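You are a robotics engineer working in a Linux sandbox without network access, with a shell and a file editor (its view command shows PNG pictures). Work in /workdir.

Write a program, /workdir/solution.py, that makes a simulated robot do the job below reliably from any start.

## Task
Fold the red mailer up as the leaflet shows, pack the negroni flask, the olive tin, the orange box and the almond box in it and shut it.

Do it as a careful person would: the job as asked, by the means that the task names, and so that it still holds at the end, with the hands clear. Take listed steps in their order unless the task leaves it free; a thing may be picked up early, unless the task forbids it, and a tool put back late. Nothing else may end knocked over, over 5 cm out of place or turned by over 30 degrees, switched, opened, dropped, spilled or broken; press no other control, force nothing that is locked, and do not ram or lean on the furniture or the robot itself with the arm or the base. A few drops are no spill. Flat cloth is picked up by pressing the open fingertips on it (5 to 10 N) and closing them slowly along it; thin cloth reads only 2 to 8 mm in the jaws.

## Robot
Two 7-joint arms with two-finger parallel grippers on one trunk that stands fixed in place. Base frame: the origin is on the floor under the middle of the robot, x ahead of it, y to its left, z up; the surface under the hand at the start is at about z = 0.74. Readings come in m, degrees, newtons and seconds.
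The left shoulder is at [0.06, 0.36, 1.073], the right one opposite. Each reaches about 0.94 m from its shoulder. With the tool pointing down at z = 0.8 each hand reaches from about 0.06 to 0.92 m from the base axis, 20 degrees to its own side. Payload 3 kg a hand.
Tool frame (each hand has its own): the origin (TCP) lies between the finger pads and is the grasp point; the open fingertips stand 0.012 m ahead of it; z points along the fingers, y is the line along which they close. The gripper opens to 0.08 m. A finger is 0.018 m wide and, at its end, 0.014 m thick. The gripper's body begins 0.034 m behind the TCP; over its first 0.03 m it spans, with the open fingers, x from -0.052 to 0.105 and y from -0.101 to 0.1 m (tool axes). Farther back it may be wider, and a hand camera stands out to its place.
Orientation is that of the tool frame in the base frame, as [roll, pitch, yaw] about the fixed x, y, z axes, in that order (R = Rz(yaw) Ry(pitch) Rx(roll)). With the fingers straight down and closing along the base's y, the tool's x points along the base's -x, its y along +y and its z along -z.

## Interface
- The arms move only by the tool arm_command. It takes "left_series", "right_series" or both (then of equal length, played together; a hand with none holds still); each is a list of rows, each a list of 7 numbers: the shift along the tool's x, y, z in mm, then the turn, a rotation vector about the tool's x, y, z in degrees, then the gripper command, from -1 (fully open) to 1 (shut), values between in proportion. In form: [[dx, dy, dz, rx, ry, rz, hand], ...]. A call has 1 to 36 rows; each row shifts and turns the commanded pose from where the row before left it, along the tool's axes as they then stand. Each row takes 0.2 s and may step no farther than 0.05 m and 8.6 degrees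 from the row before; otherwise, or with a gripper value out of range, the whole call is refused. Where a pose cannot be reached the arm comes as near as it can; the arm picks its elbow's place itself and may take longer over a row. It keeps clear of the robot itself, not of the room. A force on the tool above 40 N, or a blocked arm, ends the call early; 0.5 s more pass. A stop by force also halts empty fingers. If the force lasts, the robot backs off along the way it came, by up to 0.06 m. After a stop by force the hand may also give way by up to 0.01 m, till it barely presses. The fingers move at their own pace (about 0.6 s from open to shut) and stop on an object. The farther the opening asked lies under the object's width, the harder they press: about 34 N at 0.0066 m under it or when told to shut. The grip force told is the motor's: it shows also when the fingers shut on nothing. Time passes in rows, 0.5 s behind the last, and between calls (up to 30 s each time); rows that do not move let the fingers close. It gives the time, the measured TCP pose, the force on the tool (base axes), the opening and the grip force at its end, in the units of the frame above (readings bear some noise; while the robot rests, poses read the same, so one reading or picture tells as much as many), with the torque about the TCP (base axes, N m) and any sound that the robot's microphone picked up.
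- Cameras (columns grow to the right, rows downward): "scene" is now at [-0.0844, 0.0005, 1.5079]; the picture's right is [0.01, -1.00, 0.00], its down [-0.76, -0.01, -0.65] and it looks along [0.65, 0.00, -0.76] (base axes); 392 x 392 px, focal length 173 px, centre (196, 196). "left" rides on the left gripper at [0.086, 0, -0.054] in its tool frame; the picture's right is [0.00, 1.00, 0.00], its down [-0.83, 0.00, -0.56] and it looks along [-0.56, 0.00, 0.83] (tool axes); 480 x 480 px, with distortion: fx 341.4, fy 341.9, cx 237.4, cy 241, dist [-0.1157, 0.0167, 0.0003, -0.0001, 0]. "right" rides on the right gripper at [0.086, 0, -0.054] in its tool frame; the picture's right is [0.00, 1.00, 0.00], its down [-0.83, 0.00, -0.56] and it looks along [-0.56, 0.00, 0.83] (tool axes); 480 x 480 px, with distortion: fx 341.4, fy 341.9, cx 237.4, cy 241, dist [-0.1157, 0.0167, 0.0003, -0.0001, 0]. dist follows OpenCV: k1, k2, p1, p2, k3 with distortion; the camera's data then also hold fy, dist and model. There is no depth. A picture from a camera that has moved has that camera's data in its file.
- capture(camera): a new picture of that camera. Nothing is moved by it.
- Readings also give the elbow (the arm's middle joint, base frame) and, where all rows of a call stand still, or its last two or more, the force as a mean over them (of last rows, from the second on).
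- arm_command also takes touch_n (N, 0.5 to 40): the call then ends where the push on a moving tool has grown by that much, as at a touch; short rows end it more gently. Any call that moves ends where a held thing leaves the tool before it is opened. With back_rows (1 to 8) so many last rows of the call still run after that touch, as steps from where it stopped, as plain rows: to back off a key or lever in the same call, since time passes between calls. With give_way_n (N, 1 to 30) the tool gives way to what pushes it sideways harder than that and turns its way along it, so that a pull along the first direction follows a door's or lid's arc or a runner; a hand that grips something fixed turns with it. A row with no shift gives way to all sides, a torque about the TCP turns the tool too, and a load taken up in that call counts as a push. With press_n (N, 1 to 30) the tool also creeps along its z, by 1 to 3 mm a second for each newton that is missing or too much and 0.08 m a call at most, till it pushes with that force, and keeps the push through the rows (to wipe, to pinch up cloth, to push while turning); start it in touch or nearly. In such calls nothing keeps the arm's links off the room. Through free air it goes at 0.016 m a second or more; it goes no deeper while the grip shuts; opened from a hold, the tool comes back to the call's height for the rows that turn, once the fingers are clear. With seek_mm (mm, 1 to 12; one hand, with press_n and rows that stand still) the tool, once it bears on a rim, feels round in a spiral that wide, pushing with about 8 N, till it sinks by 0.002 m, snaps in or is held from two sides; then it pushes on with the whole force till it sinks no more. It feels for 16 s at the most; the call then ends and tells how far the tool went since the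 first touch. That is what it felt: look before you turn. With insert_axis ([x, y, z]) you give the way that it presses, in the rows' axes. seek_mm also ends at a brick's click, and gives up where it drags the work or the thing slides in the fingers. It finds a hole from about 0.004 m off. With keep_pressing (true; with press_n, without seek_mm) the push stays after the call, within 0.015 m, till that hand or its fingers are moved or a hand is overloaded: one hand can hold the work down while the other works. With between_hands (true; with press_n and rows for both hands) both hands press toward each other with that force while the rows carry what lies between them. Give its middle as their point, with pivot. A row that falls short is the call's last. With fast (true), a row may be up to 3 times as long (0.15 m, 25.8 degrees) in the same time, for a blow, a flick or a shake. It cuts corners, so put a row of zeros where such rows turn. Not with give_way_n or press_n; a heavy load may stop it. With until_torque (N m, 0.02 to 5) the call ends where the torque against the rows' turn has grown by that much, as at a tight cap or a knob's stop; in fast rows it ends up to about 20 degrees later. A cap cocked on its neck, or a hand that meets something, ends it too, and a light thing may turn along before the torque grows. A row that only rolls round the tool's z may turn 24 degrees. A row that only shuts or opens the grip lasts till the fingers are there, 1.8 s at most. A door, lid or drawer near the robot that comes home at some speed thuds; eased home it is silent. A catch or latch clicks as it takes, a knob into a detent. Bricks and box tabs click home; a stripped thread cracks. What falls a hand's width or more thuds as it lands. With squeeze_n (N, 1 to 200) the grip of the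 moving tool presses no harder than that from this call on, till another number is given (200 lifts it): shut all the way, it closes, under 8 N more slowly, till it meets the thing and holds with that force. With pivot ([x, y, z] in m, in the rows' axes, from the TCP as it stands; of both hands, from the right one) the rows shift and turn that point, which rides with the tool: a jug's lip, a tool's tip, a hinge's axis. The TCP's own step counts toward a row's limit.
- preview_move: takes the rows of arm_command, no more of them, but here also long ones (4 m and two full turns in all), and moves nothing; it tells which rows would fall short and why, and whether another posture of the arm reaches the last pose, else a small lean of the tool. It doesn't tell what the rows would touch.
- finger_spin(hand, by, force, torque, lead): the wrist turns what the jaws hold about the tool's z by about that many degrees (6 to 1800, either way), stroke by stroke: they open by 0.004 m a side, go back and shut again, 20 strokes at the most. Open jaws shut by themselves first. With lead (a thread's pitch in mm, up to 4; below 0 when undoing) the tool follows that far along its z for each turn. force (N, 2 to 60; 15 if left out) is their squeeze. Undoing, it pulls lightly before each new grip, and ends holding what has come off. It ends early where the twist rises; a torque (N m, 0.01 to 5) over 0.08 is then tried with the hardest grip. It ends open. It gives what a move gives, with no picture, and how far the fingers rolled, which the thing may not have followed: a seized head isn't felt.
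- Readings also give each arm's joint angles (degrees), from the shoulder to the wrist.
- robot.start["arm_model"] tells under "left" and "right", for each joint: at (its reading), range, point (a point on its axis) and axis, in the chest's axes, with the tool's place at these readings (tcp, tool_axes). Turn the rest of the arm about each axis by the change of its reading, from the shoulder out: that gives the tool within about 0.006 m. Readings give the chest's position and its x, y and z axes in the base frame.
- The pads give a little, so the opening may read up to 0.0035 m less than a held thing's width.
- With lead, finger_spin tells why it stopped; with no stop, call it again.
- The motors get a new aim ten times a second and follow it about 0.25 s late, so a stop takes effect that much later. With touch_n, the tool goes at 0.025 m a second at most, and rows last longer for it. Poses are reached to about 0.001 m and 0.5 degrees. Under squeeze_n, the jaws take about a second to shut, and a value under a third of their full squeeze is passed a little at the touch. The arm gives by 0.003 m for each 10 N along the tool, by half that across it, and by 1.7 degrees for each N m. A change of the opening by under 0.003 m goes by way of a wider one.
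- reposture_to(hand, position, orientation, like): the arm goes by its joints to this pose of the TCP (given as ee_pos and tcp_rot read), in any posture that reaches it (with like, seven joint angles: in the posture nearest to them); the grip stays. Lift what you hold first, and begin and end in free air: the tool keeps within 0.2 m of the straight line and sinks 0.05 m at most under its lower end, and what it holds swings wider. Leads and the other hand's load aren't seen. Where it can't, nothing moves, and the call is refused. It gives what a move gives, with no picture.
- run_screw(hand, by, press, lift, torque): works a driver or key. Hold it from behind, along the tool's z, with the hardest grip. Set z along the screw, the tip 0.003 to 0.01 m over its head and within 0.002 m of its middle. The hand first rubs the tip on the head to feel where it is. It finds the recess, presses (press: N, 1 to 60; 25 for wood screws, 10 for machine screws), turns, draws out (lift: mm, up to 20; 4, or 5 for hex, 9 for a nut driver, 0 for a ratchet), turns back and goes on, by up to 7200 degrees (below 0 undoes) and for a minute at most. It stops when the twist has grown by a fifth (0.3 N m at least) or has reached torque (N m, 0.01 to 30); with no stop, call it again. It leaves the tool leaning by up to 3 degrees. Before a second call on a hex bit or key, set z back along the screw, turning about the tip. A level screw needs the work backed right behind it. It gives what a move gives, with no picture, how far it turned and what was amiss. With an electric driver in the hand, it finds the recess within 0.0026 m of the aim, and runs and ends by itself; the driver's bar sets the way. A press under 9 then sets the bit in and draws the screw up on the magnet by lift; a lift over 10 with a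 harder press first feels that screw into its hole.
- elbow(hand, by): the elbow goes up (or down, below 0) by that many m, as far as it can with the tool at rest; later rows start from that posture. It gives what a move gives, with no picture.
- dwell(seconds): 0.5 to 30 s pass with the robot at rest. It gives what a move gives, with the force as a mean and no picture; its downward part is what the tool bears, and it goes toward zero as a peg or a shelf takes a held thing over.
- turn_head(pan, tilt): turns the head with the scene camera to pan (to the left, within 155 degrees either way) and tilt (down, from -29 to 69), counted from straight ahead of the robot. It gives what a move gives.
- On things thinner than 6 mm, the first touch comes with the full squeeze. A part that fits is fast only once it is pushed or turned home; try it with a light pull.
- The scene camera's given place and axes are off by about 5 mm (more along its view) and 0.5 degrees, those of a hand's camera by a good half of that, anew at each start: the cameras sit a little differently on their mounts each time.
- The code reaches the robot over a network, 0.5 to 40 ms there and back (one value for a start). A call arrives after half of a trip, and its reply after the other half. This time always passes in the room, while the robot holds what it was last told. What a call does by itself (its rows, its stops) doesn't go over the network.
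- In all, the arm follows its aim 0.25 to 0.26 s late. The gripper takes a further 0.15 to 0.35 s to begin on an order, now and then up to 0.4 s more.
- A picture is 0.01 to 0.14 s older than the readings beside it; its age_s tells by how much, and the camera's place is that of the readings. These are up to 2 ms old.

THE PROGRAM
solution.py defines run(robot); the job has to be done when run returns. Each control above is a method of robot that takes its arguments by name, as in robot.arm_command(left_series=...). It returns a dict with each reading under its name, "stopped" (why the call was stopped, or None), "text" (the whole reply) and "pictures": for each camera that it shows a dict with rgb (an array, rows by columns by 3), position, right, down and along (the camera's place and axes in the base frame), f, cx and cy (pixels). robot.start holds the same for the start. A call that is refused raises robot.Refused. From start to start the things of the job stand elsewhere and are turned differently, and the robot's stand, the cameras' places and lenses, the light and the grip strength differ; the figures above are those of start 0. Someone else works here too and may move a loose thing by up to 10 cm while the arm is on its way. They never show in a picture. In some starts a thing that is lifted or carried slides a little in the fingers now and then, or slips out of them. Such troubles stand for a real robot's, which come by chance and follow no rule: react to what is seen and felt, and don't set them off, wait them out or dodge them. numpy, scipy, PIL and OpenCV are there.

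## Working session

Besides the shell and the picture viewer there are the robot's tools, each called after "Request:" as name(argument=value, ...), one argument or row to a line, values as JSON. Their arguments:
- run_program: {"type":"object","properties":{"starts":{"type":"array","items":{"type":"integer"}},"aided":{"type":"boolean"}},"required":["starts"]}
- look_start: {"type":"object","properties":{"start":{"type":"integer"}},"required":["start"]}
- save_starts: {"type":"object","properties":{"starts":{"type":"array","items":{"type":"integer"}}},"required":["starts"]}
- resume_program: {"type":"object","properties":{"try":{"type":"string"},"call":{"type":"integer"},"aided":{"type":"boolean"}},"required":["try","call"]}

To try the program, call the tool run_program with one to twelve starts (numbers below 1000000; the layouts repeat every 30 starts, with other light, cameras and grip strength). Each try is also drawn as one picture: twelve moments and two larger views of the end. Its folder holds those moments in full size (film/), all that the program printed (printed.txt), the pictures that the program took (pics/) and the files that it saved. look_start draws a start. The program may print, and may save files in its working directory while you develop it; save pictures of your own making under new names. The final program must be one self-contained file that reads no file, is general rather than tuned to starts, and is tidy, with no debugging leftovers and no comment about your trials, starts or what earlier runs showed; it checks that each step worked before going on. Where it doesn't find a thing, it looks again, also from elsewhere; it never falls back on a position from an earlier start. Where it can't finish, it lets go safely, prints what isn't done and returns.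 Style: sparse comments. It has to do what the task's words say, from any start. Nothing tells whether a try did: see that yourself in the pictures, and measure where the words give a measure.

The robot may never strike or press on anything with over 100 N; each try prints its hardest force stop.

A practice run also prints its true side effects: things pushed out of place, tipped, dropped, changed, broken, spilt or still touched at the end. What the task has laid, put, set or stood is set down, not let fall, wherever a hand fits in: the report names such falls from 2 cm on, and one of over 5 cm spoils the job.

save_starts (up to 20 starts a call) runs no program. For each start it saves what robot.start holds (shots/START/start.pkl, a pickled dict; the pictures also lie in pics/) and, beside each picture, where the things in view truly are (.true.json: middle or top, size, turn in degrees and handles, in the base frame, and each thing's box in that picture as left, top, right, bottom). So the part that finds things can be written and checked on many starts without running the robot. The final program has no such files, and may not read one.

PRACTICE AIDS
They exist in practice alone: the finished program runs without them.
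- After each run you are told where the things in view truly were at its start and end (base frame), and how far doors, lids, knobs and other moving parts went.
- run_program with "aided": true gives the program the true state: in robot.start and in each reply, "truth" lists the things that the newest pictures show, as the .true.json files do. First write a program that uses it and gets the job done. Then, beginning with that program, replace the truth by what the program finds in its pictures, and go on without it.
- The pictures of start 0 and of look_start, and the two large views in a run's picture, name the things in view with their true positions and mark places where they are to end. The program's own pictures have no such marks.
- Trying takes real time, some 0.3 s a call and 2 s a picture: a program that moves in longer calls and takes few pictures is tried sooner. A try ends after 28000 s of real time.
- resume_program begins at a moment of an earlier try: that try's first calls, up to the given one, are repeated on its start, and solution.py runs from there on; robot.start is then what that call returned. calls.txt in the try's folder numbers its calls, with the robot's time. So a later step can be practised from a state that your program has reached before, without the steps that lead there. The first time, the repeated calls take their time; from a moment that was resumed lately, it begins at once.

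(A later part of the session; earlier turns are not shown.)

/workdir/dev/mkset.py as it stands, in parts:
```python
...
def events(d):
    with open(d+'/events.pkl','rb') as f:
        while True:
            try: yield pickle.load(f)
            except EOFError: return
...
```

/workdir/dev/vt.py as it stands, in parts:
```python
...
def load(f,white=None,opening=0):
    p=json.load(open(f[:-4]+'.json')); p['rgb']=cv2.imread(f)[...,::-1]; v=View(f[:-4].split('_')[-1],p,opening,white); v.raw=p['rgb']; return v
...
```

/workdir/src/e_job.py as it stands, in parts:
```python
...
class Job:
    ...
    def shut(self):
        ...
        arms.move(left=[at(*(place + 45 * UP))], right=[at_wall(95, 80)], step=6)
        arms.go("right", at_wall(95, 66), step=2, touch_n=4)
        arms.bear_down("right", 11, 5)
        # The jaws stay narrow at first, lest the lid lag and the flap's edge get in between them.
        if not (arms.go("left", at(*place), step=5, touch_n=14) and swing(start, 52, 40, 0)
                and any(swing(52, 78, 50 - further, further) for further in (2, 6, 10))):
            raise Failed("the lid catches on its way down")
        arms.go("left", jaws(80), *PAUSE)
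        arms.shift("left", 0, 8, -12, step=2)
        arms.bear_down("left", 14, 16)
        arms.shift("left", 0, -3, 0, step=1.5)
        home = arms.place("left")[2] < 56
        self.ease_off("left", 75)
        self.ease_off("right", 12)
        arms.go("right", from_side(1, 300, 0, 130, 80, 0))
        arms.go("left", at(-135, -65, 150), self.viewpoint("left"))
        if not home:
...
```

```bash
cd /workdir && for s in 225 222 211; do echo == $s; grep -n "shut" runs/108_start$s/trace.txt | cut -c1-200 | tail -42; done
```

```text
== 225
366:372 shut:1484 R[96 10 69]F[1 -2 7]w0 box[0 -1 0]-0t0 
367:373 shut:1484 R[95 10 69]F[1 -4 11]w0 box[0 -1 0]-0t0 
368:374 shut:1486 L[53 63 171]F[0 -1 2]w56 R[96 10 69]F[1 -3 10]w0 box[0 -1 0]-0t0 l=-5 tf=99 
369:375 shut:1486 L[52 53 172]F[1 0 3]w40 R[96 10 69]F[1 -2 10]w0 box[0 -1 0]-0t0 l=-2 
370:376 shut:1486 L[52 -24 108]F[0 -1 4]w41 R[96 11 69]F[1 -1 10]w0 box[0 -1 0]-0t0 bw=91 l=50 tf=110 
371:377 shut:1487 L[53 -19 107]F[-1 -3 2]w48 R[96 11 69]F[1 -1 9]w0 box[0 -1 0]-0t0 
372:378 shut:1487 L[53 -29 72]F[-1 -6 6]w49 R[96 11 69]F[1 -1 9]w0 box[0 -1 0]-0t0 l=76 
373:379 shut:1489 L[53 -30 73]F[-1 0 0]w80 R[96 11 69]F[1 -1 10]w0 box[0 0 0]-0t0 tf=99 
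374:380 shut:1490 L[53 -21 61]F[0 -6 7]w80 R[96 11 69]F[1 0 9]w0 box[0 0 0]-0t0 fw=90 l=82 
375:381 shut:1491 L[53 -21 61]F[-2 -8 9]w80 R[96 11 69]F[0 0 10]w0 box[0 0 0]-0t0 
376:382 shut:1491 L[53 -21 60]F[-3 -9 14]w80 R[96 11 69]F[0 1 9]w0 box[0 0 0]-0t0 
377:383 shut:1492 L[53 -21 60]F[0 -1 11]w80 R[96 11 69]F[1 0 9]w0 box[0 0 0]-0t0 
378:384 ease_off:1086<shut:1494 L[53 -20 60]F[-1 -6 2]w80 R[96 12 69]F[0 2 9]w0 box[-1 1 0]-0t0 
379:385 ease_off:1087<shut:1494 L[51 -18 131]F[0 0 -1]w80 R[96 12 69]F[0 2 9]w0 box[-1 3 0]-1t0 
380:386 ease_off:1086<shut:1495 R[96 12 74]F[0 0 0]w0 box[-1 3 0]-1t0 
381:387 ease_off:1087<shut:1495 R[95 12 81]F[0 0 0]w0 box[-1 3 0]-1t0 
382:388 shut:1496 R[300 0 130]F[0 0 0]w0 box[-1 3 0]-1t0 
383:389 shut:1497 L[-134 -98 215]F[-1 0 0]w0 box[-1 3 0]-1t0 
393:402 shut:1480 L[54 -15 170]F[0 -1 0]w56 R[115 10 84]F[0 -1 0]w0 box[0 -2 0]-0t0 
394:403 shut:1482 L[51 -13 153]F[0 0 0]w56 R[94 9 81]F[0 0 -1]w0 box[0 -2 0]-0t0 
395:404 shut:1483 R[95 10 71]F[0 0 1]w0 box[0 -2 0]-0t0 
396:405 shut:1484 R[94 10 71]F[1 -3 11]w0 box[0 -2 0]-0t0 
397:406 shut:1486 L[52 -14 109]F[-1 -1 0]w56 R[94 10 71]F[2 -2 12]w0 box[0 -2 0]-0t0 
398:407 shut:1486 L[52 -24 106]F[-1 1 1]w40 R[94 10 71]F[1 -2 11]w0 box[0 -2 0]-0t0 
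399:408 shut:1486 L[52 -23 106]F[0 0 0]w40 R[94 10 71]F[0 -1 10]w0 box[0 -2 0]-0t0 
400:409 shut:1487 L[52 -18 108]F[0 0 0]w48 R[94 10 71]F[1 -2 11]w0 box[0 -2 0]-0t0 
401:410 shut:1487 L[52 -28 70]F[-1 0 2]w48 R[94 10 71]F[1 -1 12]w0 box[0 -2 0]-0t0 l=88 tf=91 
402:411 shut:1489 L[52 -28 71]F[0 -1 0]w80 R[94 10 71]F[1 -2 10]w0 box[0 -2 0]-0t0 
403:412 shut:1490 L[52 -22 59]F[-1 -5 2]w80 R[94 11 71]F[1 0 10]w0 box[0 0 0]-0t0 
404:413 shut:1491 L[52 -22 57]F[0 -7 5]w80 R[95 11 71]F[1 1 9]w0 box[0 0 0]-0t0 
405:414 shut:1491 L[52 -22 56]F[-1 -6 8]w80 R[95 11 71]F[1 1 10]w0 box[0 0 0]-0t0 
406:415 shut:1491 L[52 -22 56]F[-2 -8 11]w80 R[95 11 71]F[2 2 10]w0 box[0 0 0]-0t0 
407:416 shut:1491 L[52 -21 56]F[-3 -7 12]w80 R[95 11 71]F[0 2 9]w0 box[0 0 0]-0t0 
408:417 shut:1491 L[53 -21 56]F[-5 -8 12]w80 R[95 12 71]F[1 2 9]w0 box[0 0 0]-0t0 
409:418 shut:1491 L[52 -21 56]F[-4 -7 14]w80 R[95 12 71]F[1 2 10]w0 box[0 0 0]-0t0 
410:419 shut:1492 L[52 -21 55]F[-2 -1 12]w80 R[95 12 71]F[1 2 10]w0 box[0 0 0]-0t0 
411:420 ease_off:1086<shut:1494 L[52 -21 59]F[0 0 0]w80 R[95 12 71]F[-1 2 9]w0 box[0 0 0]-0t0 
412:421 ease_off:1087<shut:1494 L[53 -22 131]F[0 0 0]w80 R[94 12 71]F[1 1 10]w0 box[0 0 0]-0t0 
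413:422 ease_off:1086<shut:1495 R[94 12 74]F[0 -1 0]w0 box[0 0 0]-0t0 
414:423 ease_off:1087<shut:1495 R[95 12 82]F[-1 1 0]w0 box[0 0 0]-0t0 
415:424 shut:1496 R[300 -2 129]F[0 0 0]w0 box[0 0 0]-0t0 
416:425 shut:1497 L[-137 -97 216]F[1 0 0]w0 box[0 0 0]-0t0 
== 222
375:381 shut:1486 L[53 -24 108]F[-2 -2 5]w41 R[94 12 70]F[1 0 11]w0 box[0 -1 0]+0t0 bw=91 l=50 tf=109 
376:382 shut:1487 L[53 -20 108]F[1 -4 3]w48 R[94 12 70]F[1 1 12]w0 box[0 -1 0]+0t0 
377:383 shut:1487 L[53 -30 73]F[1 -5 6]w49 R[94 12 70]F[1 1 11]w0 box[0 -1 0]+0t0 l=76 
378:384 shut:1489 L[53 -30 74]F[0 0 0]w80 R[94 12 70]F[1 -1 11]w0 box[0 -1 0]+0t0 tf=100 
379:385 shut:1490 L[53 -22 63]F[-1 -6 8]w80 R[94 12 70]F[1 1 10]w0 box[0 -1 0]+0t0 l=79 
380:386 shut:1491 L[53 -22 61]F[0 -4 7]w80 R[94 13 70]F[1 1 12]w0 box[0 -1 0]+0t0 tf=97 
381:387 shut:1491 L[53 -22 60]F[0 -5 8]w80 R[94 13 70]F[1 1 10]w0 box[0 -1 0]+0t0 l=83 
382:388 shut:1491 L[53 -21 59]F[-1 -5 12]w80 R[94 13 70]F[1 0 11]w0 box[0 -1 0]+0t0 
383:389 shut:1491 L[53 -21 59]F[-2 -5 11]w80 R[94 13 70]F[1 0 11]w0 box[0 -1 0]+0t0 
384:390 shut:1491 L[53 -21 59]F[-1 -7 14]w80 R[94 13 70]F[1 1 10]w0 box[0 -1 0]+0t0 
385:391 shut:1492 L[53 -21 59]F[-1 0 13]w80 R[94 13 70]F[1 0 10]w0 box[0 -1 0]+0t0 
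386:392 ease_off:1086<shut:1494 L[53 -21 59]F[1 -4 0]w80 R[94 13 71]F[1 1 10]w0 box[0 1 0]-1t0 
387:393 ease_off:1087<shut:1494 L[52 -18 130]F[1 1 0]w80 R[94 13 71]F[0 2 12]w0 box[-1 2 0]-1t0 
388:394 ease_off:1086<shut:1495 R[94 13 74]F[0 0 0]w0 box[-1 2 0]-1t0 
389:395 ease_off:1087<shut:1495 R[94 14 83]F[0 1 0]w0 box[-1 2 0]-1t0 
390:396 shut:1496 R[298 -1 129]F[-1 -2 0]w0 box[-1 2 0]-1t0 
391:397 shut:1497 L[-134 -100 215]F[0 0 0]w0 box[-1 2 0]-1t0 
401:410 shut:1480 L[49 -14 165]F[0 0 1]w56 R[116 13 80]F[0 1 0]w0 box[-2 -1 0]+0t0 
402:411 shut:1482 L[54 -13 154]F[0 0 0]w56 R[94 8 81]F[1 0 -1]w0 box[-2 -1 0]+0t0 
403:412 shut:1483 R[95 9 69]F[0 0 0]w0 box[-2 -1 0]+0t0 
404:413 shut:1484 R[95 10 69]F[0 0 6]w0 box[-2 -1 0]+0t0 
405:414 shut:1484 R[95 10 69]F[2 -1 12]w0 box[-2 -1 0]+0t0 
406:415 shut:1486 L[51 -14 108]F[0 1 0]w56 R[95 10 69]F[2 -2 11]w0 box[-2 -1 0]+0t0 
407:416 shut:1486 L[52 -23 106]F[0 0 -1]w40 R[95 10 69]F[1 -2 12]w0 box[-2 -1 0]+0t0 
408:417 shut:1486 L[52 -23 106]F[0 0 0]w40 R[95 10 69]F[2 -1 12]w0 box[-2 -1 0]+0t0 
409:418 shut:1487 L[52 -17 107]F[0 -1 0]w48 R[95 10 69]F[1 0 11]w0 box[-2 -1 0]+0t0 
410:419 shut:1487 L[52 -28 71]F[-1 1 1]w48 R[95 10 69]F[2 -1 12]w0 box[-2 -1 0]+0t0 l=88 tf=92 
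411:420 shut:1489 L[52 -29 70]F[1 1 0]w80 R[95 10 69]F[1 -1 12]w0 box[-2 -1 0]+0t0 
412:421 shut:1490 L[52 -22 59]F[1 -2 2]w80 R[95 10 69]F[0 -1 12]w0 box[-2 -1 0]+0t0 
413:422 shut:1491 L[52 -22 57]F[-1 -3 3]w80 R[95 10 69]F[2 0 11]w0 box[-2 -1 0]+0t0 
414:423 shut:1491 L[52 -22 55]F[-1 -3 5]w80 R[95 10 69]F[1 -1 11]w0 box[-2 -1 0]+0t0 
415:424 shut:1491 L[52 -23 54]F[-3 -5 8]w80 R[95 10 69]F[2 0 11]w0 box[-2 -1 0]+0t0 l=92 tf=87 
416:425 shut:1491 L[52 -23 54]F[-4 -5 10]w80 R[95 10 69]F[1 1 10]w0 box[-2 -1 0]+0t0 
417:426 shut:1491 L[52 -22 54]F[-2 -8 12]w80 R[95 10 69]F[1 0 10]w0 box[-2 0 0]+0t0 
418:427 shut:1491 L[52 -22 54]F[-2 -7 14]w80 R[95 10 69]F[1 1 10]w0 box[-2 0 0]+0t0 
419:428 shut:1492 L[52 -22 54]F[-1 0 9]w80 R[95 10 69]F[2 0 11]w0 box[-2 0 0]+0t0 
420:429 ease_off:1086<shut:1494 L[52 -22 59]F[0 -1 0]w80 R[95 10 69]F[2 1 12]w0 box[-2 0 0]+0t0 
421:430 ease_off:1087<shut:1494 L[51 -22 131]F[-1 0 0]w80 R[95 10 69]F[1 1 10]w0 box[-2 0 0]-1t0 
422:431 ease_off:1086<shut:1495 R[94 10 72]F[0 1 0]w0 box[-2 0 0]-1t0 
423:432 ease_off:1087<shut:1495 R[95 10 79]F[0 0 -1]w0 box[-2 0 0]-1t0 
424:433 shut:1496 R[300 1 132]F[0 0 0]w0 box[-2 0 0]-1t0 
425:434 shut:1497 L[-134 -100 213]F[1 0 0]w0 box[-2 0 0]-1t0 
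== 211
386:== STEP 10 shut the lid call 395 real 920s robot 647s
387:396 shut:1480 L[51 63 230]F[0 -1 0]w56 R[116 10 83]F[0 -1 0]w0 box[0 -1 0]+0t0 
388:397 shut:1482 L[52 64 215]F[1 0 0]w56 R[94 9 78]F[0 0 0]w0 box[0 -1 0]+0t0 
389:398 shut:1483 R[94 10 71]F[1 0 0]w0 box[0 -1 0]+0t0 
390:399 shut:1484 R[94 10 71]F[0 0 6]w0 box[0 -1 0]+0t0 
391:400 shut:1484 R[94 10 71]F[0 0 10]w0 box[0 -1 0]+0t0 
392:401 shut:1484 R[94 10 71]F[0 -1 12]w0 box[0 -1 0]+0t0 
393:402 shut:1486 L[52 62 171]F[0 -1 3]w56 R[94 10 71]F[1 -1 13]w0 box[0 -1 0]+0t0 l=-4 tf=99 
394:403 shut:1486 L[52 53 173]F[0 0 3]w40 R[94 10 71]F[0 -1 13]w0 box[0 -1 0]+0t0 bw=86 l=0 tf=96 
395:404 shut:1486 L[52 -24 109]F[1 -3 5]w41 R[94 10 71]F[-1 -1 13]w0 box[0 -1 0]+0t0 bw=91 l=50 tf=107 
396:405 shut:1487 L[52 -19 108]F[0 -2 2]w48 R[94 10 71]F[0 0 13]w0 box[0 -1 0]+0t0 tf=110 
397:406 shut:1487 L[52 -30 73]F[-1 -5 7]w49 R[94 10 71]F[0 1 12]w0 box[0 0 0]+0t0 l=75 tf=106 
398:407 shut:1489 L[52 -31 74]F[0 0 1]w80 R[94 10 71]F[0 0 13]w0 box[0 0 0]+0t0 tf=101 
399:408 shut:1490 L[53 -22 62]F[-1 -7 8]w80 R[95 10 71]F[1 -1 12]w0 box[0 0 0]+0t0 l=79 
400:409 shut:1491 L[52 -22 60]F[0 -4 5]w80 R[95 10 71]F[1 0 12]w0 box[0 0 0]+0t0 l=83 tf=96 
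401:410 shut:1491 L[52 -22 57]F[0 -4 7]w80 R[94 10 71]F[1 -1 12]w0 box[0 0 0]+0t0 l=87 tf=93 
402:411 shut:1491 L[52 -22 55]F[0 -3 6]w80 R[95 10 71]F[0 0 13]w0 box[0 0 0]+0t0 l=91 tf=88 
403:412 shut:1491 L[52 -22 54]F[-1 -5 10]w80 R[95 10 71]F[1 0 13]w0 box[0 0 0]+0t0 
404:413 shut:1491 L[53 -22 54]F[-1 -6 11]w80 R[95 10 71]F[0 1 12]w0 box[0 0 0]+0t0 
405:414 shut:1491 L[53 -21 54]F[-1 -7 14]w80 R[95 10 71]F[1 0 12]w0 box[0 0 0]+0t0 
406:415 shut:1492 L[53 -21 54]F[0 -1 12]w80 R[95 10 71]F[0 1 12]w0 box[0 0 0]+0t0 
407:416 ease_off:1086<shut:1494 L[52 -21 54]F[-1 -5 2]w80 R[95 10 71]F[1 1 13]w0 box[0 0 0]+0t0 
408:417 ease_off:1087<shut:1494 L[51 -18 124]F[0 1 0]w80 R[94 11 71]F[0 2 12]w0 box[0 3 0]-1t0 
409:418 ease_off:1086<shut:1495 R[95 10 74]F[0 0 -1]w0 box[0 3 0]-1t0 
410:419 ease_off:1087<shut:1495 R[94 11 83]F[0 0 0]w0 box[0 3 0]-1t0 
411:420 shut:1496 R[300 0 130]F[1 -1 -1]w0 box[0 3 0]-1t0 
412:421 shut:1497 L[-134 -100 215]F[0 0 1]w0 box[0 3 0]-1t0 
```

```bash
cd /workdir && ls runs | grep -E "^10[0-7]" | tr '\n' ' '; for d in $(ls -d runs/10[0-5]* ); do [ -f $d/trace.txt ] && grep -q "STEP 10" $d/trace.txt && { echo == $d; grep -E "shut:" $d/trace.txt | grep -A9 "w80" | head -11 | cut -c1-140; }; done | head -90; grep -n "THINGS\b" -A5 src/b_shapes.py | head -20
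```

```text
100_start155 100_start157 100_start159 100_start161 101_start166 101_start167 101_start168 101_start169 101_start171 101_start172 102_start169 102_start172 102_start173 102_start174 103_start169 103_start172 103_start173 103_start174 104_start210 104_start211 104_start212 104_start213 104_start214 104_start215 104_start216 104_start217 104_start218 104_start219 105_start211 105_start212 105_start213 106_start220 106_start221 106_start222 106_start223 106_start224 106_start225 106_start226 106_start227 106_start228 106_start229 107_start222 == runs/100_start155
379 shut:1473 L[59 -32 74]F[-1 0 0]w80 R[95 11 70]F[1 -2 12]w0 box[0 0 0]+0t0 tf=101 
380 shut:1474 L[58 -28 60]F[-1 0 4]w80 R[95 11 70]F[1 -1 11]w0 box[0 0 0]+0t0 l=84 tf=95 
381 shut:1475 L[58 -28 59]F[-1 -2 4]w80 R[95 11 70]F[1 -1 10]w0 box[0 0 0]+0t0 
382 shut:1475 L[58 -28 55]F[-1 -1 4]w80 R[95 11 70]F[0 -2 11]w0 box[0 0 0]+0t0 l=91 tf=88 
383 shut:1475 L[58 -28 54]F[-1 -4 9]w79 R[95 11 70]F[1 -1 11]w0 box[0 0 0]+0t0 
384 shut:1475 L[58 -28 54]F[0 -2 9]w80 R[95 11 70]F[1 0 11]w0 box[0 0 0]+0t0 
385 shut:1475 L[58 -28 54]F[-1 -4 14]w80 R[95 11 70]F[0 0 10]w0 box[0 0 0]+0t0 
386 ease_off:1085<shut:1477 L[57 -25 55]F[1 0 2]w80 R[95 11 70]F[0 0 12]w0 box[0 0 0]+0t0 
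387 ease_off:1086<shut:1477 L[56 -25 125]F[0 0 0]w80 R[95 11 70]F[1 0 11]w0 box[0 0 0]+0t0 
388 ease_off:1085<shut:1478 R[96 11 74]F[0 0 -1]w0 box[0 0 0]+0t0 
389 ease_off:1086<shut:1478 R[95 11 82]F[0 0 1]w0 box[0 0 0]+0t0 
== runs/100_start157
441 shut:1473 L[58 -31 74]F[1 1 0]w80 R[96 11 69]F[2 -1 10]w0 box[-1 0 0]+0t0 tf=99 
442 shut:1474 L[58 -29 61]F[-1 0 3]w80 R[96 11 69]F[1 -2 9]w0 box[-1 0 0]+0t0 l=84 tf=95 
443 shut:1475 L[58 -29 57]F[-1 -2 3]w79 R[96 11 69]F[1 -1 10]w0 box[-1 0 0]+0t0 l=89 tf=91 
444 shut:1475 L[58 -29 55]F[-1 -1 3]w80 R[96 11 69]F[1 0 10]w0 box[-1 0 0]+0t0 l=92 tf=88 
445 shut:1475 L[58 -29 54]F[-1 -3 8]w79 R[96 11 69]F[1 0 9]w0 box[-1 0 0]+0t0 
446 shut:1475 L[58 -29 54]F[-3 -4 11]w79 R[96 11 69]F[1 -1 9]w0 box[-1 0 0]+0t0 
447 shut:1475 L[58 -28 54]F[-2 -3 12]w79 R[96 11 69]F[1 2 9]w0 box[-1 0 0]+0t0 
448 shut:1475 L[58 -28 54]F[-3 -4 14]w79 R[96 11 69]F[1 0 10]w0 box[-1 0 0]+0t0 
449 ease_off:1085<shut:1477 L[58 -26 55]F[0 -2 2]w80 R[96 11 69]F[1 0 10]w0 box[-1 1 0]+0t0 
450 ease_off:1086<shut:1477 L[58 -24 125]F[0 1 0]w80 R[96 11 69]F[1 0 10]w0 box[-1 1 0]+0t0 
451 ease_off:1085<shut:1478 R[96 9 73]F[1 0 0]w0 box[-1 1 0]+0t0 
== runs/100_start159
410 shut:1473 L[57 -27 74]F[1 0 0]w80 R[96 12 69]F[1 -1 9]w0 box[-2 -1 0]-0t0 tf=97 
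411 shut:1474 L[57 -27 60]F[1 -2 4]w80 R[96 12 69]F[1 -1 9]w0 box[-2 -1 0]-0t0 l=88 tf=91 
412 shut:1475 L[57 -27 56]F[1 -1 3]w79 R[96 12 69]F[1 -1 11]w0 box[-2 -1 0]-0t0 l=92 tf=87 
413 shut:1475 L[57 -27 54]F[0 -2 4]w80 R[96 12 69]F[1 0 10]w0 box[-2 -1 0]-0t0 l=95 tf=84 
414 shut:1475 L[57 -27 54]F[-3 -4 8]w80 R[96 12 69]F[0 0 9]w0 box[-2 -1 0]-0t0 
415 shut:1475 L[57 -27 53]F[-3 -2 10]w80 R[96 12 69]F[1 0 9]w0 box[-1 -1 0]-0t0 
416 shut:1475 L[57 -27 53]F[-3 -3 12]w80 R[96 12 69]F[0 0 11]w0 box[-1 -1 0]-0t0 
417 shut:1475 L[57 -26 53]F[-4 -3 14]w80 R[96 12 69]F[1 0 9]w0 box[-1 -1 0]-0t0 
418 ease_off:1085<shut:1477 L[57 -26 54]F[0 -1 2]w80 R[96 12 69]F[1 0 10]w0 box[-1 -1 0]-0t0 
419 ease_off:1086<shut:1477 L[57 -25 125]F[0 0 0]w80 R[96 12 69]F[0 2 9]w0 box[-1 -1 0]-0t0 
420 ease_off:1085<shut:1478 R[95 10 73]F[0 0 0]w0 box[-1 -1 0]-0t0 
== runs/100_start161
372 shut:1473 L[59 -32 74]F[0 0 -1]w80 R[93 12 71]F[1 0 12]w0 box[0 -2 0]+0t0 fw=87 tf=99 
373 shut:1474 L[58 -28 60]F[0 -1 4]w80 R[93 12 71]F[1 -1 12]w0 box[0 -1 0]+0t0 l=85 tf=94 
374 shut:1475 L[58 -28 58]F[0 2 4]w80 R[93 12 71]F[1 -1 12]w0 box[0 -1 0]+0t0 
375 shut:1475 L[58 -27 54]F[-1 -1 4]w80 R[93 12 71]F[1 -2 12]w0 box[0 -1 0]+0t0 l=91 tf=88 
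376 shut:1475 L[58 -27 54]F[-2 -2 8]w80 R[93 12 71]F[0 -1 11]w0 box[0 -1 0]+0t0 
377 shut:1475 L[58 -27 54]F[-3 -2 12]w80 R[93 12 71]F[1 -1 12]w0 box[0 -1 0]+0t0 
378 shut:1475 L[58 -27 54]F[-3 -3 12]w80 R[93 12 71]F[0 -1 12]w0 box[0 -1 0]+0t0 
379 shut:1475 L[58 -27 54]F[-2 -4 14]w80 R[94 12 71]F[1 -1 13]w0 box[0 -1 0]+0t0 
380 ease_off:1085<shut:1477 L[58 -25 55]F[0 -3 3]w80 R[94 12 71]F[1 -1 12]w0 box[0 -1 0]+0t0 
381 ease_off:1086<shut:1477 L[57 -21 126]F[0 0 0]w80 R[94 12 71]F[1 1 13]w0 box[-1 0 0]+0t0 
382 ease_off:1085<shut:1478 R[92 13 73]F[0 -1 0]w0 box[-1 0 0]+0t0 
== runs/101_start166
361 shut:1473 L[58 -32 73]F[-1 -1 0]w80 R[95 11 71]F[2 0 9]w0 box[0 0 0]-0t0 tf=100 
362 shut:1474 L[58 -28 60]F[-1 -2 4]w80 R[95 11 71]F[1 0 10]w0 box[0 0 0]-0t0 l=84 tf=95 
363 shut:1475 L[58 -28 57]F[1 -3 4]w80 R[95 11 71]F[0 -1 10]w0 box[0 0 0]-0t0 l=88 tf=92 
364 shut:1475 L[58 -29 55]F[-1 1 3]w80 R[95 11 71]F[1 -1 8]w0 box[0 0 0]-0t0 l=91 tf=88 
365 shut:1475 L[58 -28 54]F[-2 -2 10]w80 R[95 11 71]F[0 -1 8]w0 box[0 0 0]-0t0 
366 shut:1475 L[58 -29 54]F[-1 -2 10]w80 R[95 11 71]F[0 -1 10]w0 box[0 0 0]-0t0 
367 shut:1475 L[58 -28 54]F[-2 -3 13]w80 R[95 11 71]F[0 0 9]w0 box[0 0 0]-0t0 
368 shut:1475 L[58 -28 54]F[-1 -4 13]w80 R[95 11 71]F[1 0 9]w0 box[0 0 0]-0t0 
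369 ease_off:1085<shut:1477 L[57 -26 55]F[0 -1 0]w80 R[95 11 71]F[2 0 9]w0 box[0 0 0]-0t0 
370 ease_off:1086<shut:1477 L[58 -29 128]F[0 0 0]w80 R[95 11 71]F[0 1 8]w0 box[0 0 0]-0t0 
371 ease_off:1085<shut:1478 R[94 10 75]F[0 1 0]w0 box[0 0 0]-0t0 
== runs/101_start167
367 shut:1473 L[59 -31 74]F[1 -1 -1]w80 R[95 11 70]F[1 -1 9]w0 box[0 1 0]+0t0 tf=100 
368 shut:1474 L[58 -29 61]F[-1 0 3]w80 R[95 11 70]F[1 -1 9]w0 box[0 1 0]+0t0 l=84 tf=95 
369 shut:1475 L[58 -29 58]F[1 -2 3]w80 R[95 11 70]F[1 0 9]w0 box[0 1 0]+0t0 
370 shut:1475 L[58 -29 55]F[1 0 3]w80 R[95 11 70]F[1 -1 9]w0 box[0 1 0]+0t0 l=91 tf=88 
371 shut:1475 L[58 -29 54]F[0 -2 9]w80 R[95 11 70]F[1 0 8]w0 box[0 1 0]+0t0 
372 shut:1475 L[58 -29 54]F[-2 -3 9]w80 R[95 11 70]F[1 0 9]w0 box[0 1 0]+0t0 
373 shut:1475 L[58 -29 54]F[0 -2 12]w80 R[95 11 70]F[1 0 8]w0 box[0 1 0]+0t0 
374 shut:1475 L[58 -29 54]F[-1 -2 12]w80 R[95 11 70]F[0 0 9]w0 box[0 1 0]+0t0 
375 shut:1475 L[58 -28 54]F[-3 -3 15]w80 R[95 11 70]F[1 1 8]w0 box[0 1 0]+0t0 
376 ease_off:1085<shut:1477 L[58 -27 55]F[2 0 3]w80 R[95 11 70]F[0 0 9]w0 box[0 1 0]+0t0 
377 ease_off:1086<shut:1477 L[58 -26 125]F[-1 1 -1]w80 R[95 11 70]F[1 0 8]w0 box[0 1 0]+0t0 
== runs/101_start168
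392 shut:1473 L[59 -32 72]F[0 0 0]w80 R[94 11 71]F[1 -2 13]w0 box[0 0 0]-0t0 tf=99 
393 shut:1474 L[58 -29 60]F[1 -2 4]w80 R[94 11 71]F[1 -2 13]w0 box[0 0 0]+1t0 l=84 tf=95 
394 shut:1475 L[59 -29 57]F[-1 -2 3]w80 R[94 11 71]F[1 -2 13]w0 box[0 0 0]+1t0 l=88 tf=91 
395 shut:1475 L[58 -28 55]F[-1 -2 4]w80 R[95 11 71]F[0 -1 14]w0 box[0 0 0]+1t0 tf=88 
396 shut:1475 L[58 -28 54]F[-1 -3 8]w80 R[95 11 71]F[0 0 12]w0 box[0 0 0]+1t0 
397 shut:1475 L[59 -28 54]F[-2 -5 12]w80 R[95 11 71]F[0 1 12]w0 box[0 0 0]+1t0 l=92 
398 shut:1475 L[59 -27 54]F[-3 -4 12]w80 R[95 11 71]F[0 0 12]w0 box[0 0 0]+1t0 
399 shut:1475 L[59 -27 54]F[0 -5 14]w80 R[95 11 70]F[0 0 12]w0 box[0 0 0]+1t0 
400 ease_off:1085<shut:1477 L[58 -24 55]F[0 0 0]w80 R[95 11 70]F[0 0 12]w0 box[0 0 0]+1t0 
401 ease_off:1086<shut:1477 L[58 -27 130]F[0 0 0]w80 R[95 11 70]F[0 0 14]w0 box[0 0 0]+1t0 
402 ease_off:1085<shut:1478 R[95 11 74]F[0 -1 0]w0 box[0 0 0]-0t0 
== runs/101_start169
375 shut:1473 L[58 -30 73]F[0 0 0]w80 R[95 11 71]F[1 1 10]w0 box[0 0 0]+0t0 tf=101 
376 shut:1474 L[58 -28 60]F[-1 -1 4]w80 R[95 11 71]F[0 1 11]w0 box[0 0 0]+0t0 l=84 tf=95 
377 shut:1475 L[58 -28 58]F[-1 -2 4]w80 R[95 11 71]F[2 0 10]w0 box[0 0 0]+0t0 
378 shut:1475 L[58 -28 55]F[-2 -1 4]w80 R[95 11 71]F[1 1 10]w0 box[0 0 0]+0t0 l=91 tf=88 
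379 shut:1475 L[58 -28 54]F[-2 -3 9]w80 R[95 11 71]F[1 0 10]w0 box[0 0 0]+0t0 
7:THINGS = {
8-    "negroni flask": (95, 44, 19),
9-    "olive tin": (70, 46, 19),
10-    "orange box": (70, 46, 18),
11-    "almond box": (68, 44, 20),
12-}
--
89:    length, width, height = THINGS[name]
90-    if name != "negroni flask":
91-        return prism(rectangle(-length / 2, length / 2, -width / 2, width / 2), 0, height)
92-    return np.vstack([prism(rectangle(-length / 2, 27, -width / 2, width / 2), 2, height - 2),
93-                      prism(rectangle(35, length / 2, -7, 7), 5, height - 5)])
94-
```

```bash
cd /workdir && sed -i 's/arms.shift("left", 0, 8, -12, step=2)/arms.shift("left", 0, -8, -12, step=2)/' src/e_job.py && grep -n 'shift("left"' src/e_job.py && SCENE=0 dev/b 99 108_start225 2>&1 | tail -2; sed -n 80,120p dev/hook.py
```

```text
841:        arms.shift("left", 0, -8, -12, step=2)
843:        arms.shift("left", 0, -3, 0, step=1.5)
                                                                           ^
SyntaxError: invalid syntax
    robot=_Robot(robot); job=_H['job']=Job(robot); first=0
    if RESUME:
        first,s=pickle.loads(bytes.fromhex(RESUME)); job.__dict__.update(s['job']); job.arms.aims=s['aims']; job.arms.frame=s['frame']; _H['n']=s['n']
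    _lg=Job.let_go
    def lg(self):
        _log('== LET GO',repr(sys.exc_info()[1])); robot.capture(camera='scene'); _lg(self)
    Job.let_go=lg
    for i,(name,step,fold) in list(enumerate(job.steps()))[first:LAST+1]:
        if SCENE and i>1: robot.capture(camera='scene')
        _save(job,i); _log('== STEP',i,name,'call',_H['n'],f"real {time.time()-_H['t0']:.0f}s robot {job.arms.state['clock']:.0f}s")
        try: job.carry_out(step,fold)
        except (Failed,robot.Refused) as e:
            _log('== FAILED',e); print('FAILED',name,e); robot.capture(camera='scene'); job.look(); return
    _save(job,LAST+1); _log('== DONE call',_H['n'],f"real {time.time()-_H['t0']:.0f}s robot {job.arms.state['clock']:.0f}s")
```

```bash
cd /workdir && SCENE=0 dev/b 99 108_start225 10
```

```text
resume at call 367
```

Request:
resume_program(
  try="108_start225",
  call=367,
  aided=true,
)

```text
start 225: the program ran to its end; ended at 674 s after 40 calls; force stops 0; side effects: none; picture: runs/109_start225/film.png
truly, at the start (base frame, m): red mailer middle [0.494, -0.079, 0.741], turned -89.0 degrees; negroni flask middle [0.483, 0.219, 0.749], turned 116.0 degrees; red mailer inside top [0.498, -0.079, 0.743], turned -89.0 degrees; olive tin middle [0.688, 0.105, 0.749], turned -56.0 degrees; orange box middle [0.537, -0.531, 0.749], turned -124.0 degrees; almond box middle [0.507, -0.377, 0.75], turned 47.0 degrees; red mailer left lid wing middle [0.669, 0.033, 0.741], turned to 0.0 degrees (shut 90.0, open 0.0); red mailer left back ear middle [0.579, 0.044, 0.741], turned to 0.0 degrees (shut 90.0, open 0.0); red mailer left inner wall middle [0.491, 0.114, 0.741], turned to 0.0 degrees (shut 90.0, open 0.0); red mailer right inner wall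 middle [0.498, -0.272, 0.741], turned to 0.0 degrees (shut 90.0, open 0.0); red mailer left wall top middle [0.491, 0.082, 0.741], turned to 0.0 degrees (shut 90.0, open 0.0); red mailer right wall top middle [0.497, -0.24, 0.741], turned to 0.0 degrees (shut 90.0, open 0.0); red mailer left outer wall middle [0.492, 0.049, 0.741], turned to -0.0 degrees (shut 90.0, open 0.0); red mailer right outer wall middle [0.496, -0.207, 0.741], turned to -0.0 degrees (shut 90.0, open 0.0); red mailer right back ear middle [0.583, -0.198, 0.741], turned to 0.0 degrees (shut 90.0, open 0.0); red mailer right front ear middle [0.409, -0.201, 0.741], turned to -0.0 degrees (shut 90.0, open 0.0)
truly, at the end (base frame, m): red mailer middle [0.578, -0.01, 0.741], turned -93.0 degrees; red mailer left wall top middle [0.582, 0.086, 0.801], turned to 81.0 degrees (shut 90.0, open 0.0); red mailer left front ear middle [0.548, 0.087, 0.771], turned to 89.5 degrees (shut 90.0, open 0.0); red mailer left lid wing middle [0.582, 0.076, 0.776], turned to 93.0 degrees (shut 90.0, open 0.0); red mailer left outer wall middle [0.583, 0.089, 0.771], turned to 89.6 degrees (shut 90.0, open 0.0); red mailer left inner wall middle [0.582, 0.082, 0.773], turned to 98.2 degrees (shut 90.0, open 0.0); red mailer right wall top middle [0.574, -0.105, 0.801], turned to 81.5 degrees (shut 90.0, open 0.0); red mailer right outer wall middle [0.574, -0.108, 0.771], turned to 89.6 degrees (shut 90.0, open 0.0); red mailer lid middle [0.579, -0.01, 0.798], turned to 91.0 degrees (shut 90.0, open 0.0); red mailer front wall middle [0.518, -0.007, 0.771], turned to 86.5 degrees (shut 90.0, open 0.0); red mailer tuck flap middle [0.522, -0.007, 0.77], turned to 88.5 degrees (shut 90.0, open 0.0); red mailer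 back wall middle [0.637, -0.012, 0.771], turned to 91.3 degrees (shut 90.0, open 0.0); leaflet middle [0.891, -0.064, 0.873], turned -88.0 degrees
truly, parts that move: red mailer left lid wing turns from 90 (shut) to 0 (open) degrees: 0 at the start, -1 to 172 on the way, 93 at the end; red mailer left back ear turns from 90 (shut) to 0 (open) degrees: 0 at the start, -32.2 to 147.5 on the way, 89.5 at the end; red mailer left inner wall turns from 90 (shut) to 0 (open) degrees: 0 at the start, 0 to 109.7 on the way, 98.2 at the end; red mailer right inner wall turns from 90 (shut) to 0 (open) degrees: 0 at the start, 0 to 109.6 on the way, 97.7 at the end; red mailer left wall top turns from 90 (shut) to 0 (open) degrees: 0 at the start, -0.5 to 97.9 on the way, 81 at the end; red mailer right wall top turns from 90 (shut) to 0 (open) degrees: 0 at the start, 0 to 98 on the way, 81.5 at the end; red mailer left outer wall turns from 90 (shut) to 0 (open) degrees: -0 at the start, -2.1 to 90.4 on the way, 89.6 at the end; red mailer right outer wall turns from 90 (shut) to 0 (open) degrees: -0 at the start, -0.6 to 90.4 on the way, 89.6 at the end
Trouble: the right hand fell short of its aim
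```

```bash
cd /workdir && cat runs/109_start225/trace.txt | cut -c1-170
```

```text
== STEP 10 shut the lid call 367 real 894s robot 610s
368 shut:1480 L[56 57 233]F[-1 -1 0]w56 R[105 -101 26]F[-1 0 0]w0 box[0 -1 0]-0t0 fw=87 llw=93 rbe=90 rfe=90 riw=98 rlw=92 row=90 rwt=81 tf=56 
== LET GO Failed('the right hand fell short of its aim')
370 release:787 L[633 -68 233]F[0 1 0]w80 box[578 -10 0]-93t0 bw=88 
371 let_go:797 L[644 -60 312]F[-1 -1 0]w80 R[468 -123 105]F[0 0 0]w0 box[578 -10 0]-93t0 
372 rise:890<let_go:797 L[644 -60 330]F[0 0 -1]w80 box[578 -10 0]-93t0 lwt=81 
373 rise:890<let_go:797 R[468 -124 331]F[0 1 -1]w0 box[578 -10 0]-93t0 
374 take_stock:804 L[520 300 365]F[1 0 0]w80 box[578 -10 0]-93t0 
375 take_stock:804 R[521 -300 364]F[0 0 0]w0 box[578 -10 0]-93t0 low=90 
376 look_over_table:825 L[580 330 230]F[1 0 0]w0 R[579 -331 230]F[0 -1 0]w0 box[578 -10 0]-93t0 lbe=90 liw=98 
379 look_over_table:825 L[520 300 366]F[0 1 0]w0 R[521 -299 367]F[1 0 0]w0 box[578 -10 0]-93t0 lfe=90 
 LOC 381 lid [92, 58, 72, 71] n=2 err[0.4 -1.5]-0.6 f=90 b=91 l=-3 t=53
382 shut:1480 L[52 62 232]F[0 0 0]w56 R[114 8 82]F[0 1 0]w0 box[0 -1 0]-1t0 
383 shut:1482 L[51 64 215]F[0 0 -1]w56 R[96 11 79]F[0 0 0]w0 box[0 -1 0]-1t0 
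384 shut:1483 R[96 11 71]F[0 0 0]w0 box[0 -1 0]-1t0 
385 shut:1484 R[95 11 70]F[1 -2 8]w0 box[0 -1 0]-1t0 
386 shut:1484 R[95 11 70]F[2 -1 11]w0 box[0 -1 0]-1t0 
387 shut:1486 L[52 62 171]F[1 -1 3]w57 R[95 11 70]F[1 -2 11]w0 box[0 -1 0]-1t0 l=-5 tf=98 
388 shut:1486 L[52 52 172]F[1 -1 2]w40 R[95 11 70]F[2 -1 11]w0 box[0 -1 0]-1t0 l=-1 
389 shut:1486 L[52 -25 109]F[1 -2 4]w40 R[95 11 70]F[1 -1 10]w0 box[0 -1 0]-1t0 bw=91 l=50 tf=108 
390 shut:1487 L[52 -20 109]F[-1 -3 3]w48 R[95 11 70]F[2 -1 11]w0 box[0 -1 0]-1t0 tf=111 
391 shut:1487 L[54 -31 73]F[0 -6 6]w48 R[95 11 70]F[1 1 10]w0 box[0 -1 0]-1t0 l=75 
392 shut:1489 L[54 -32 74]F[0 0 0]w80 R[95 11 70]F[2 0 10]w0 box[0 -1 0]-1t0 tf=99 
393 shut:1490 L[52 -37 60]F[0 0 3]w80 R[95 11 70]F[2 0 10]w0 box[0 -1 0]-1t0 l=84 tf=94 
394 shut:1491 L[52 -37 56]F[0 -1 2]w80 R[95 11 70]F[2 0 10]w0 box[0 -1 0]-1t0 l=88 tf=91 
395 shut:1491 L[53 -37 53]F[-1 0 3]w80 R[95 11 70]F[1 -2 11]w0 box[0 -1 0]-1t0 l=91 tf=88 
396 shut:1491 L[53 -37 53]F[-1 -2 7]w80 R[95 11 70]F[2 0 10]w0 box[0 -1 0]-1t0 
397 shut:1491 L[52 -37 53]F[-3 -2 9]w80 R[95 11 70]F[1 0 10]w0 box[0 -1 0]-1t0 
398 shut:1491 L[53 -37 52]F[-3 -5 13]w79 R[95 11 70]F[2 0 10]w0 box[0 -1 0]-1t0 
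399 shut:1492 L[53 -37 52]F[-1 3 12]w80 R[95 11 70]F[1 1 10]w0 box[0 -1 0]-1t0 
400 ease_off:1086<shut:1494 L[51 -35 54]F[2 -1 2]w79 R[95 11 70]F[0 -1 10]w0 box[0 -1 0]-1t0 
401 ease_off:1087<shut:1494 L[50 -34 123]F[0 0 0]w79 R[95 11 70]F[1 1 9]w0 box[0 -1 0]-1t0 
402 ease_off:1086<shut:1495 R[94 11 73]F[0 1 0]w0 box[0 -1 0]-1t0 
403 ease_off:1087<shut:1495 R[96 12 81]F[1 -1 0]w0 box[0 -1 0]-1t0 
404 shut:1496 R[300 1 130]F[-2 0 0]w0 box[0 -1 0]-1t0 
405 shut:1497 L[-136 -101 216]F[0 0 0]w0 box[0 -1 0]-1t0 
 LOC 407 lid [57, 67, 83, 83] n=2 err[-0.6 -0.2]-0.6 l=88 t=90
== DONE call 407 real 976s robot 674s
```

```bash
cd /workdir && sed -i "s/_H\['saves'\]\[i\]=dict(\(.*\))$/_H['saves'][i]=pickle.loads(pickle.dumps(dict(\1)))/" dev/hook.py && grep -n "_H\['saves'\]\[i\]" dev/hook.py; ls runs/106_start225; python3 - <<'E'
import glob,pickle
for d in sorted(glob.glob('/workdir/runs/10[0-9]*')):
    try: f=open(d+'/events.pkl','rb')
    except OSError: continue
    last=None
    try:
        while True: last=pickle.load(f)
    except EOFError: pass
    T=last['truth']
    if T and last.get('fold')=='lid': print(d[-12:],{k:T[k].get('now') for k in ('front wall','back wall','lid','tuck flap') if k in T})
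E
```

```text
77:    _H['saves'][i]=pickle.loads(pickle.dumps(dict(n=_H['n'],job={k:v for k,v in job.__dict__.items() if k not in('robot','arms')},aims=job.arms.aims,frame=job.arms.frame)))
calls.txt
film
film.png
pics
printed.txt
solution.py
100_start155 {'lid': 91.2}
100_start157 {'front wall': 88.9, 'lid': 93.0}
100_start159 {'front wall': 89.2, 'back wall': 86.3, 'lid': 95.9, 'tuck flap': 83.1}
100_start161 {'front wall': 88.9, 'lid': 91.9}
101_start166 {'lid': 91.3}
101_start167 {'front wall': 89.3, 'lid': 91.8}
101_start168 {'front wall': 89.1, 'lid': 91.6}
101_start169 {'front wall': 89.2, 'back wall': 90.3, 'lid': 92.0, 'tuck flap': 87.5}
101_start171 {'lid': 93.0}
103_start169 {'front wall': 89.3, 'lid': 92.3}
103_start172 {'lid': 92.3}
103_start173 {'lid': 91.7}
103_start174 {'lid': 92.1}
108_start211 {'front wall': 90.4, 'lid': 92.2}
108_start222 {'front wall': 90.2, 'back wall': 90.3, 'lid': 92.0, 'tuck flap': 87.4}
108_start225 {'front wall': 90.5, 'back wall': 89.9, 'lid': 90.0, 'tuck flap': 89.6}
109_start225 {'front wall': 86.5, 'back wall': 91.3, 'lid': 91.0, 'tuck flap': 88.5}
```

```bash
cd /workdir && dev/b final && diff solution.py dev/final_104.py; cp solution.py dev/final_110.py; rm -rf src_110; cp -r src src_110; python3 -c "exec(open('solution.py').read())"
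```

```text
899c899
<         arms.bear_down(hand, 11, 5)
---
>         arms.bear_down(hand, 5, 3)
1490c1490
<         arms.shift("left", 0, -8, -12, step=2)
---
>         arms.shift("left", 0, 0, -12, step=2)
1492d1491
<         arms.shift("left", 0, -3, 0, step=1.5)
```

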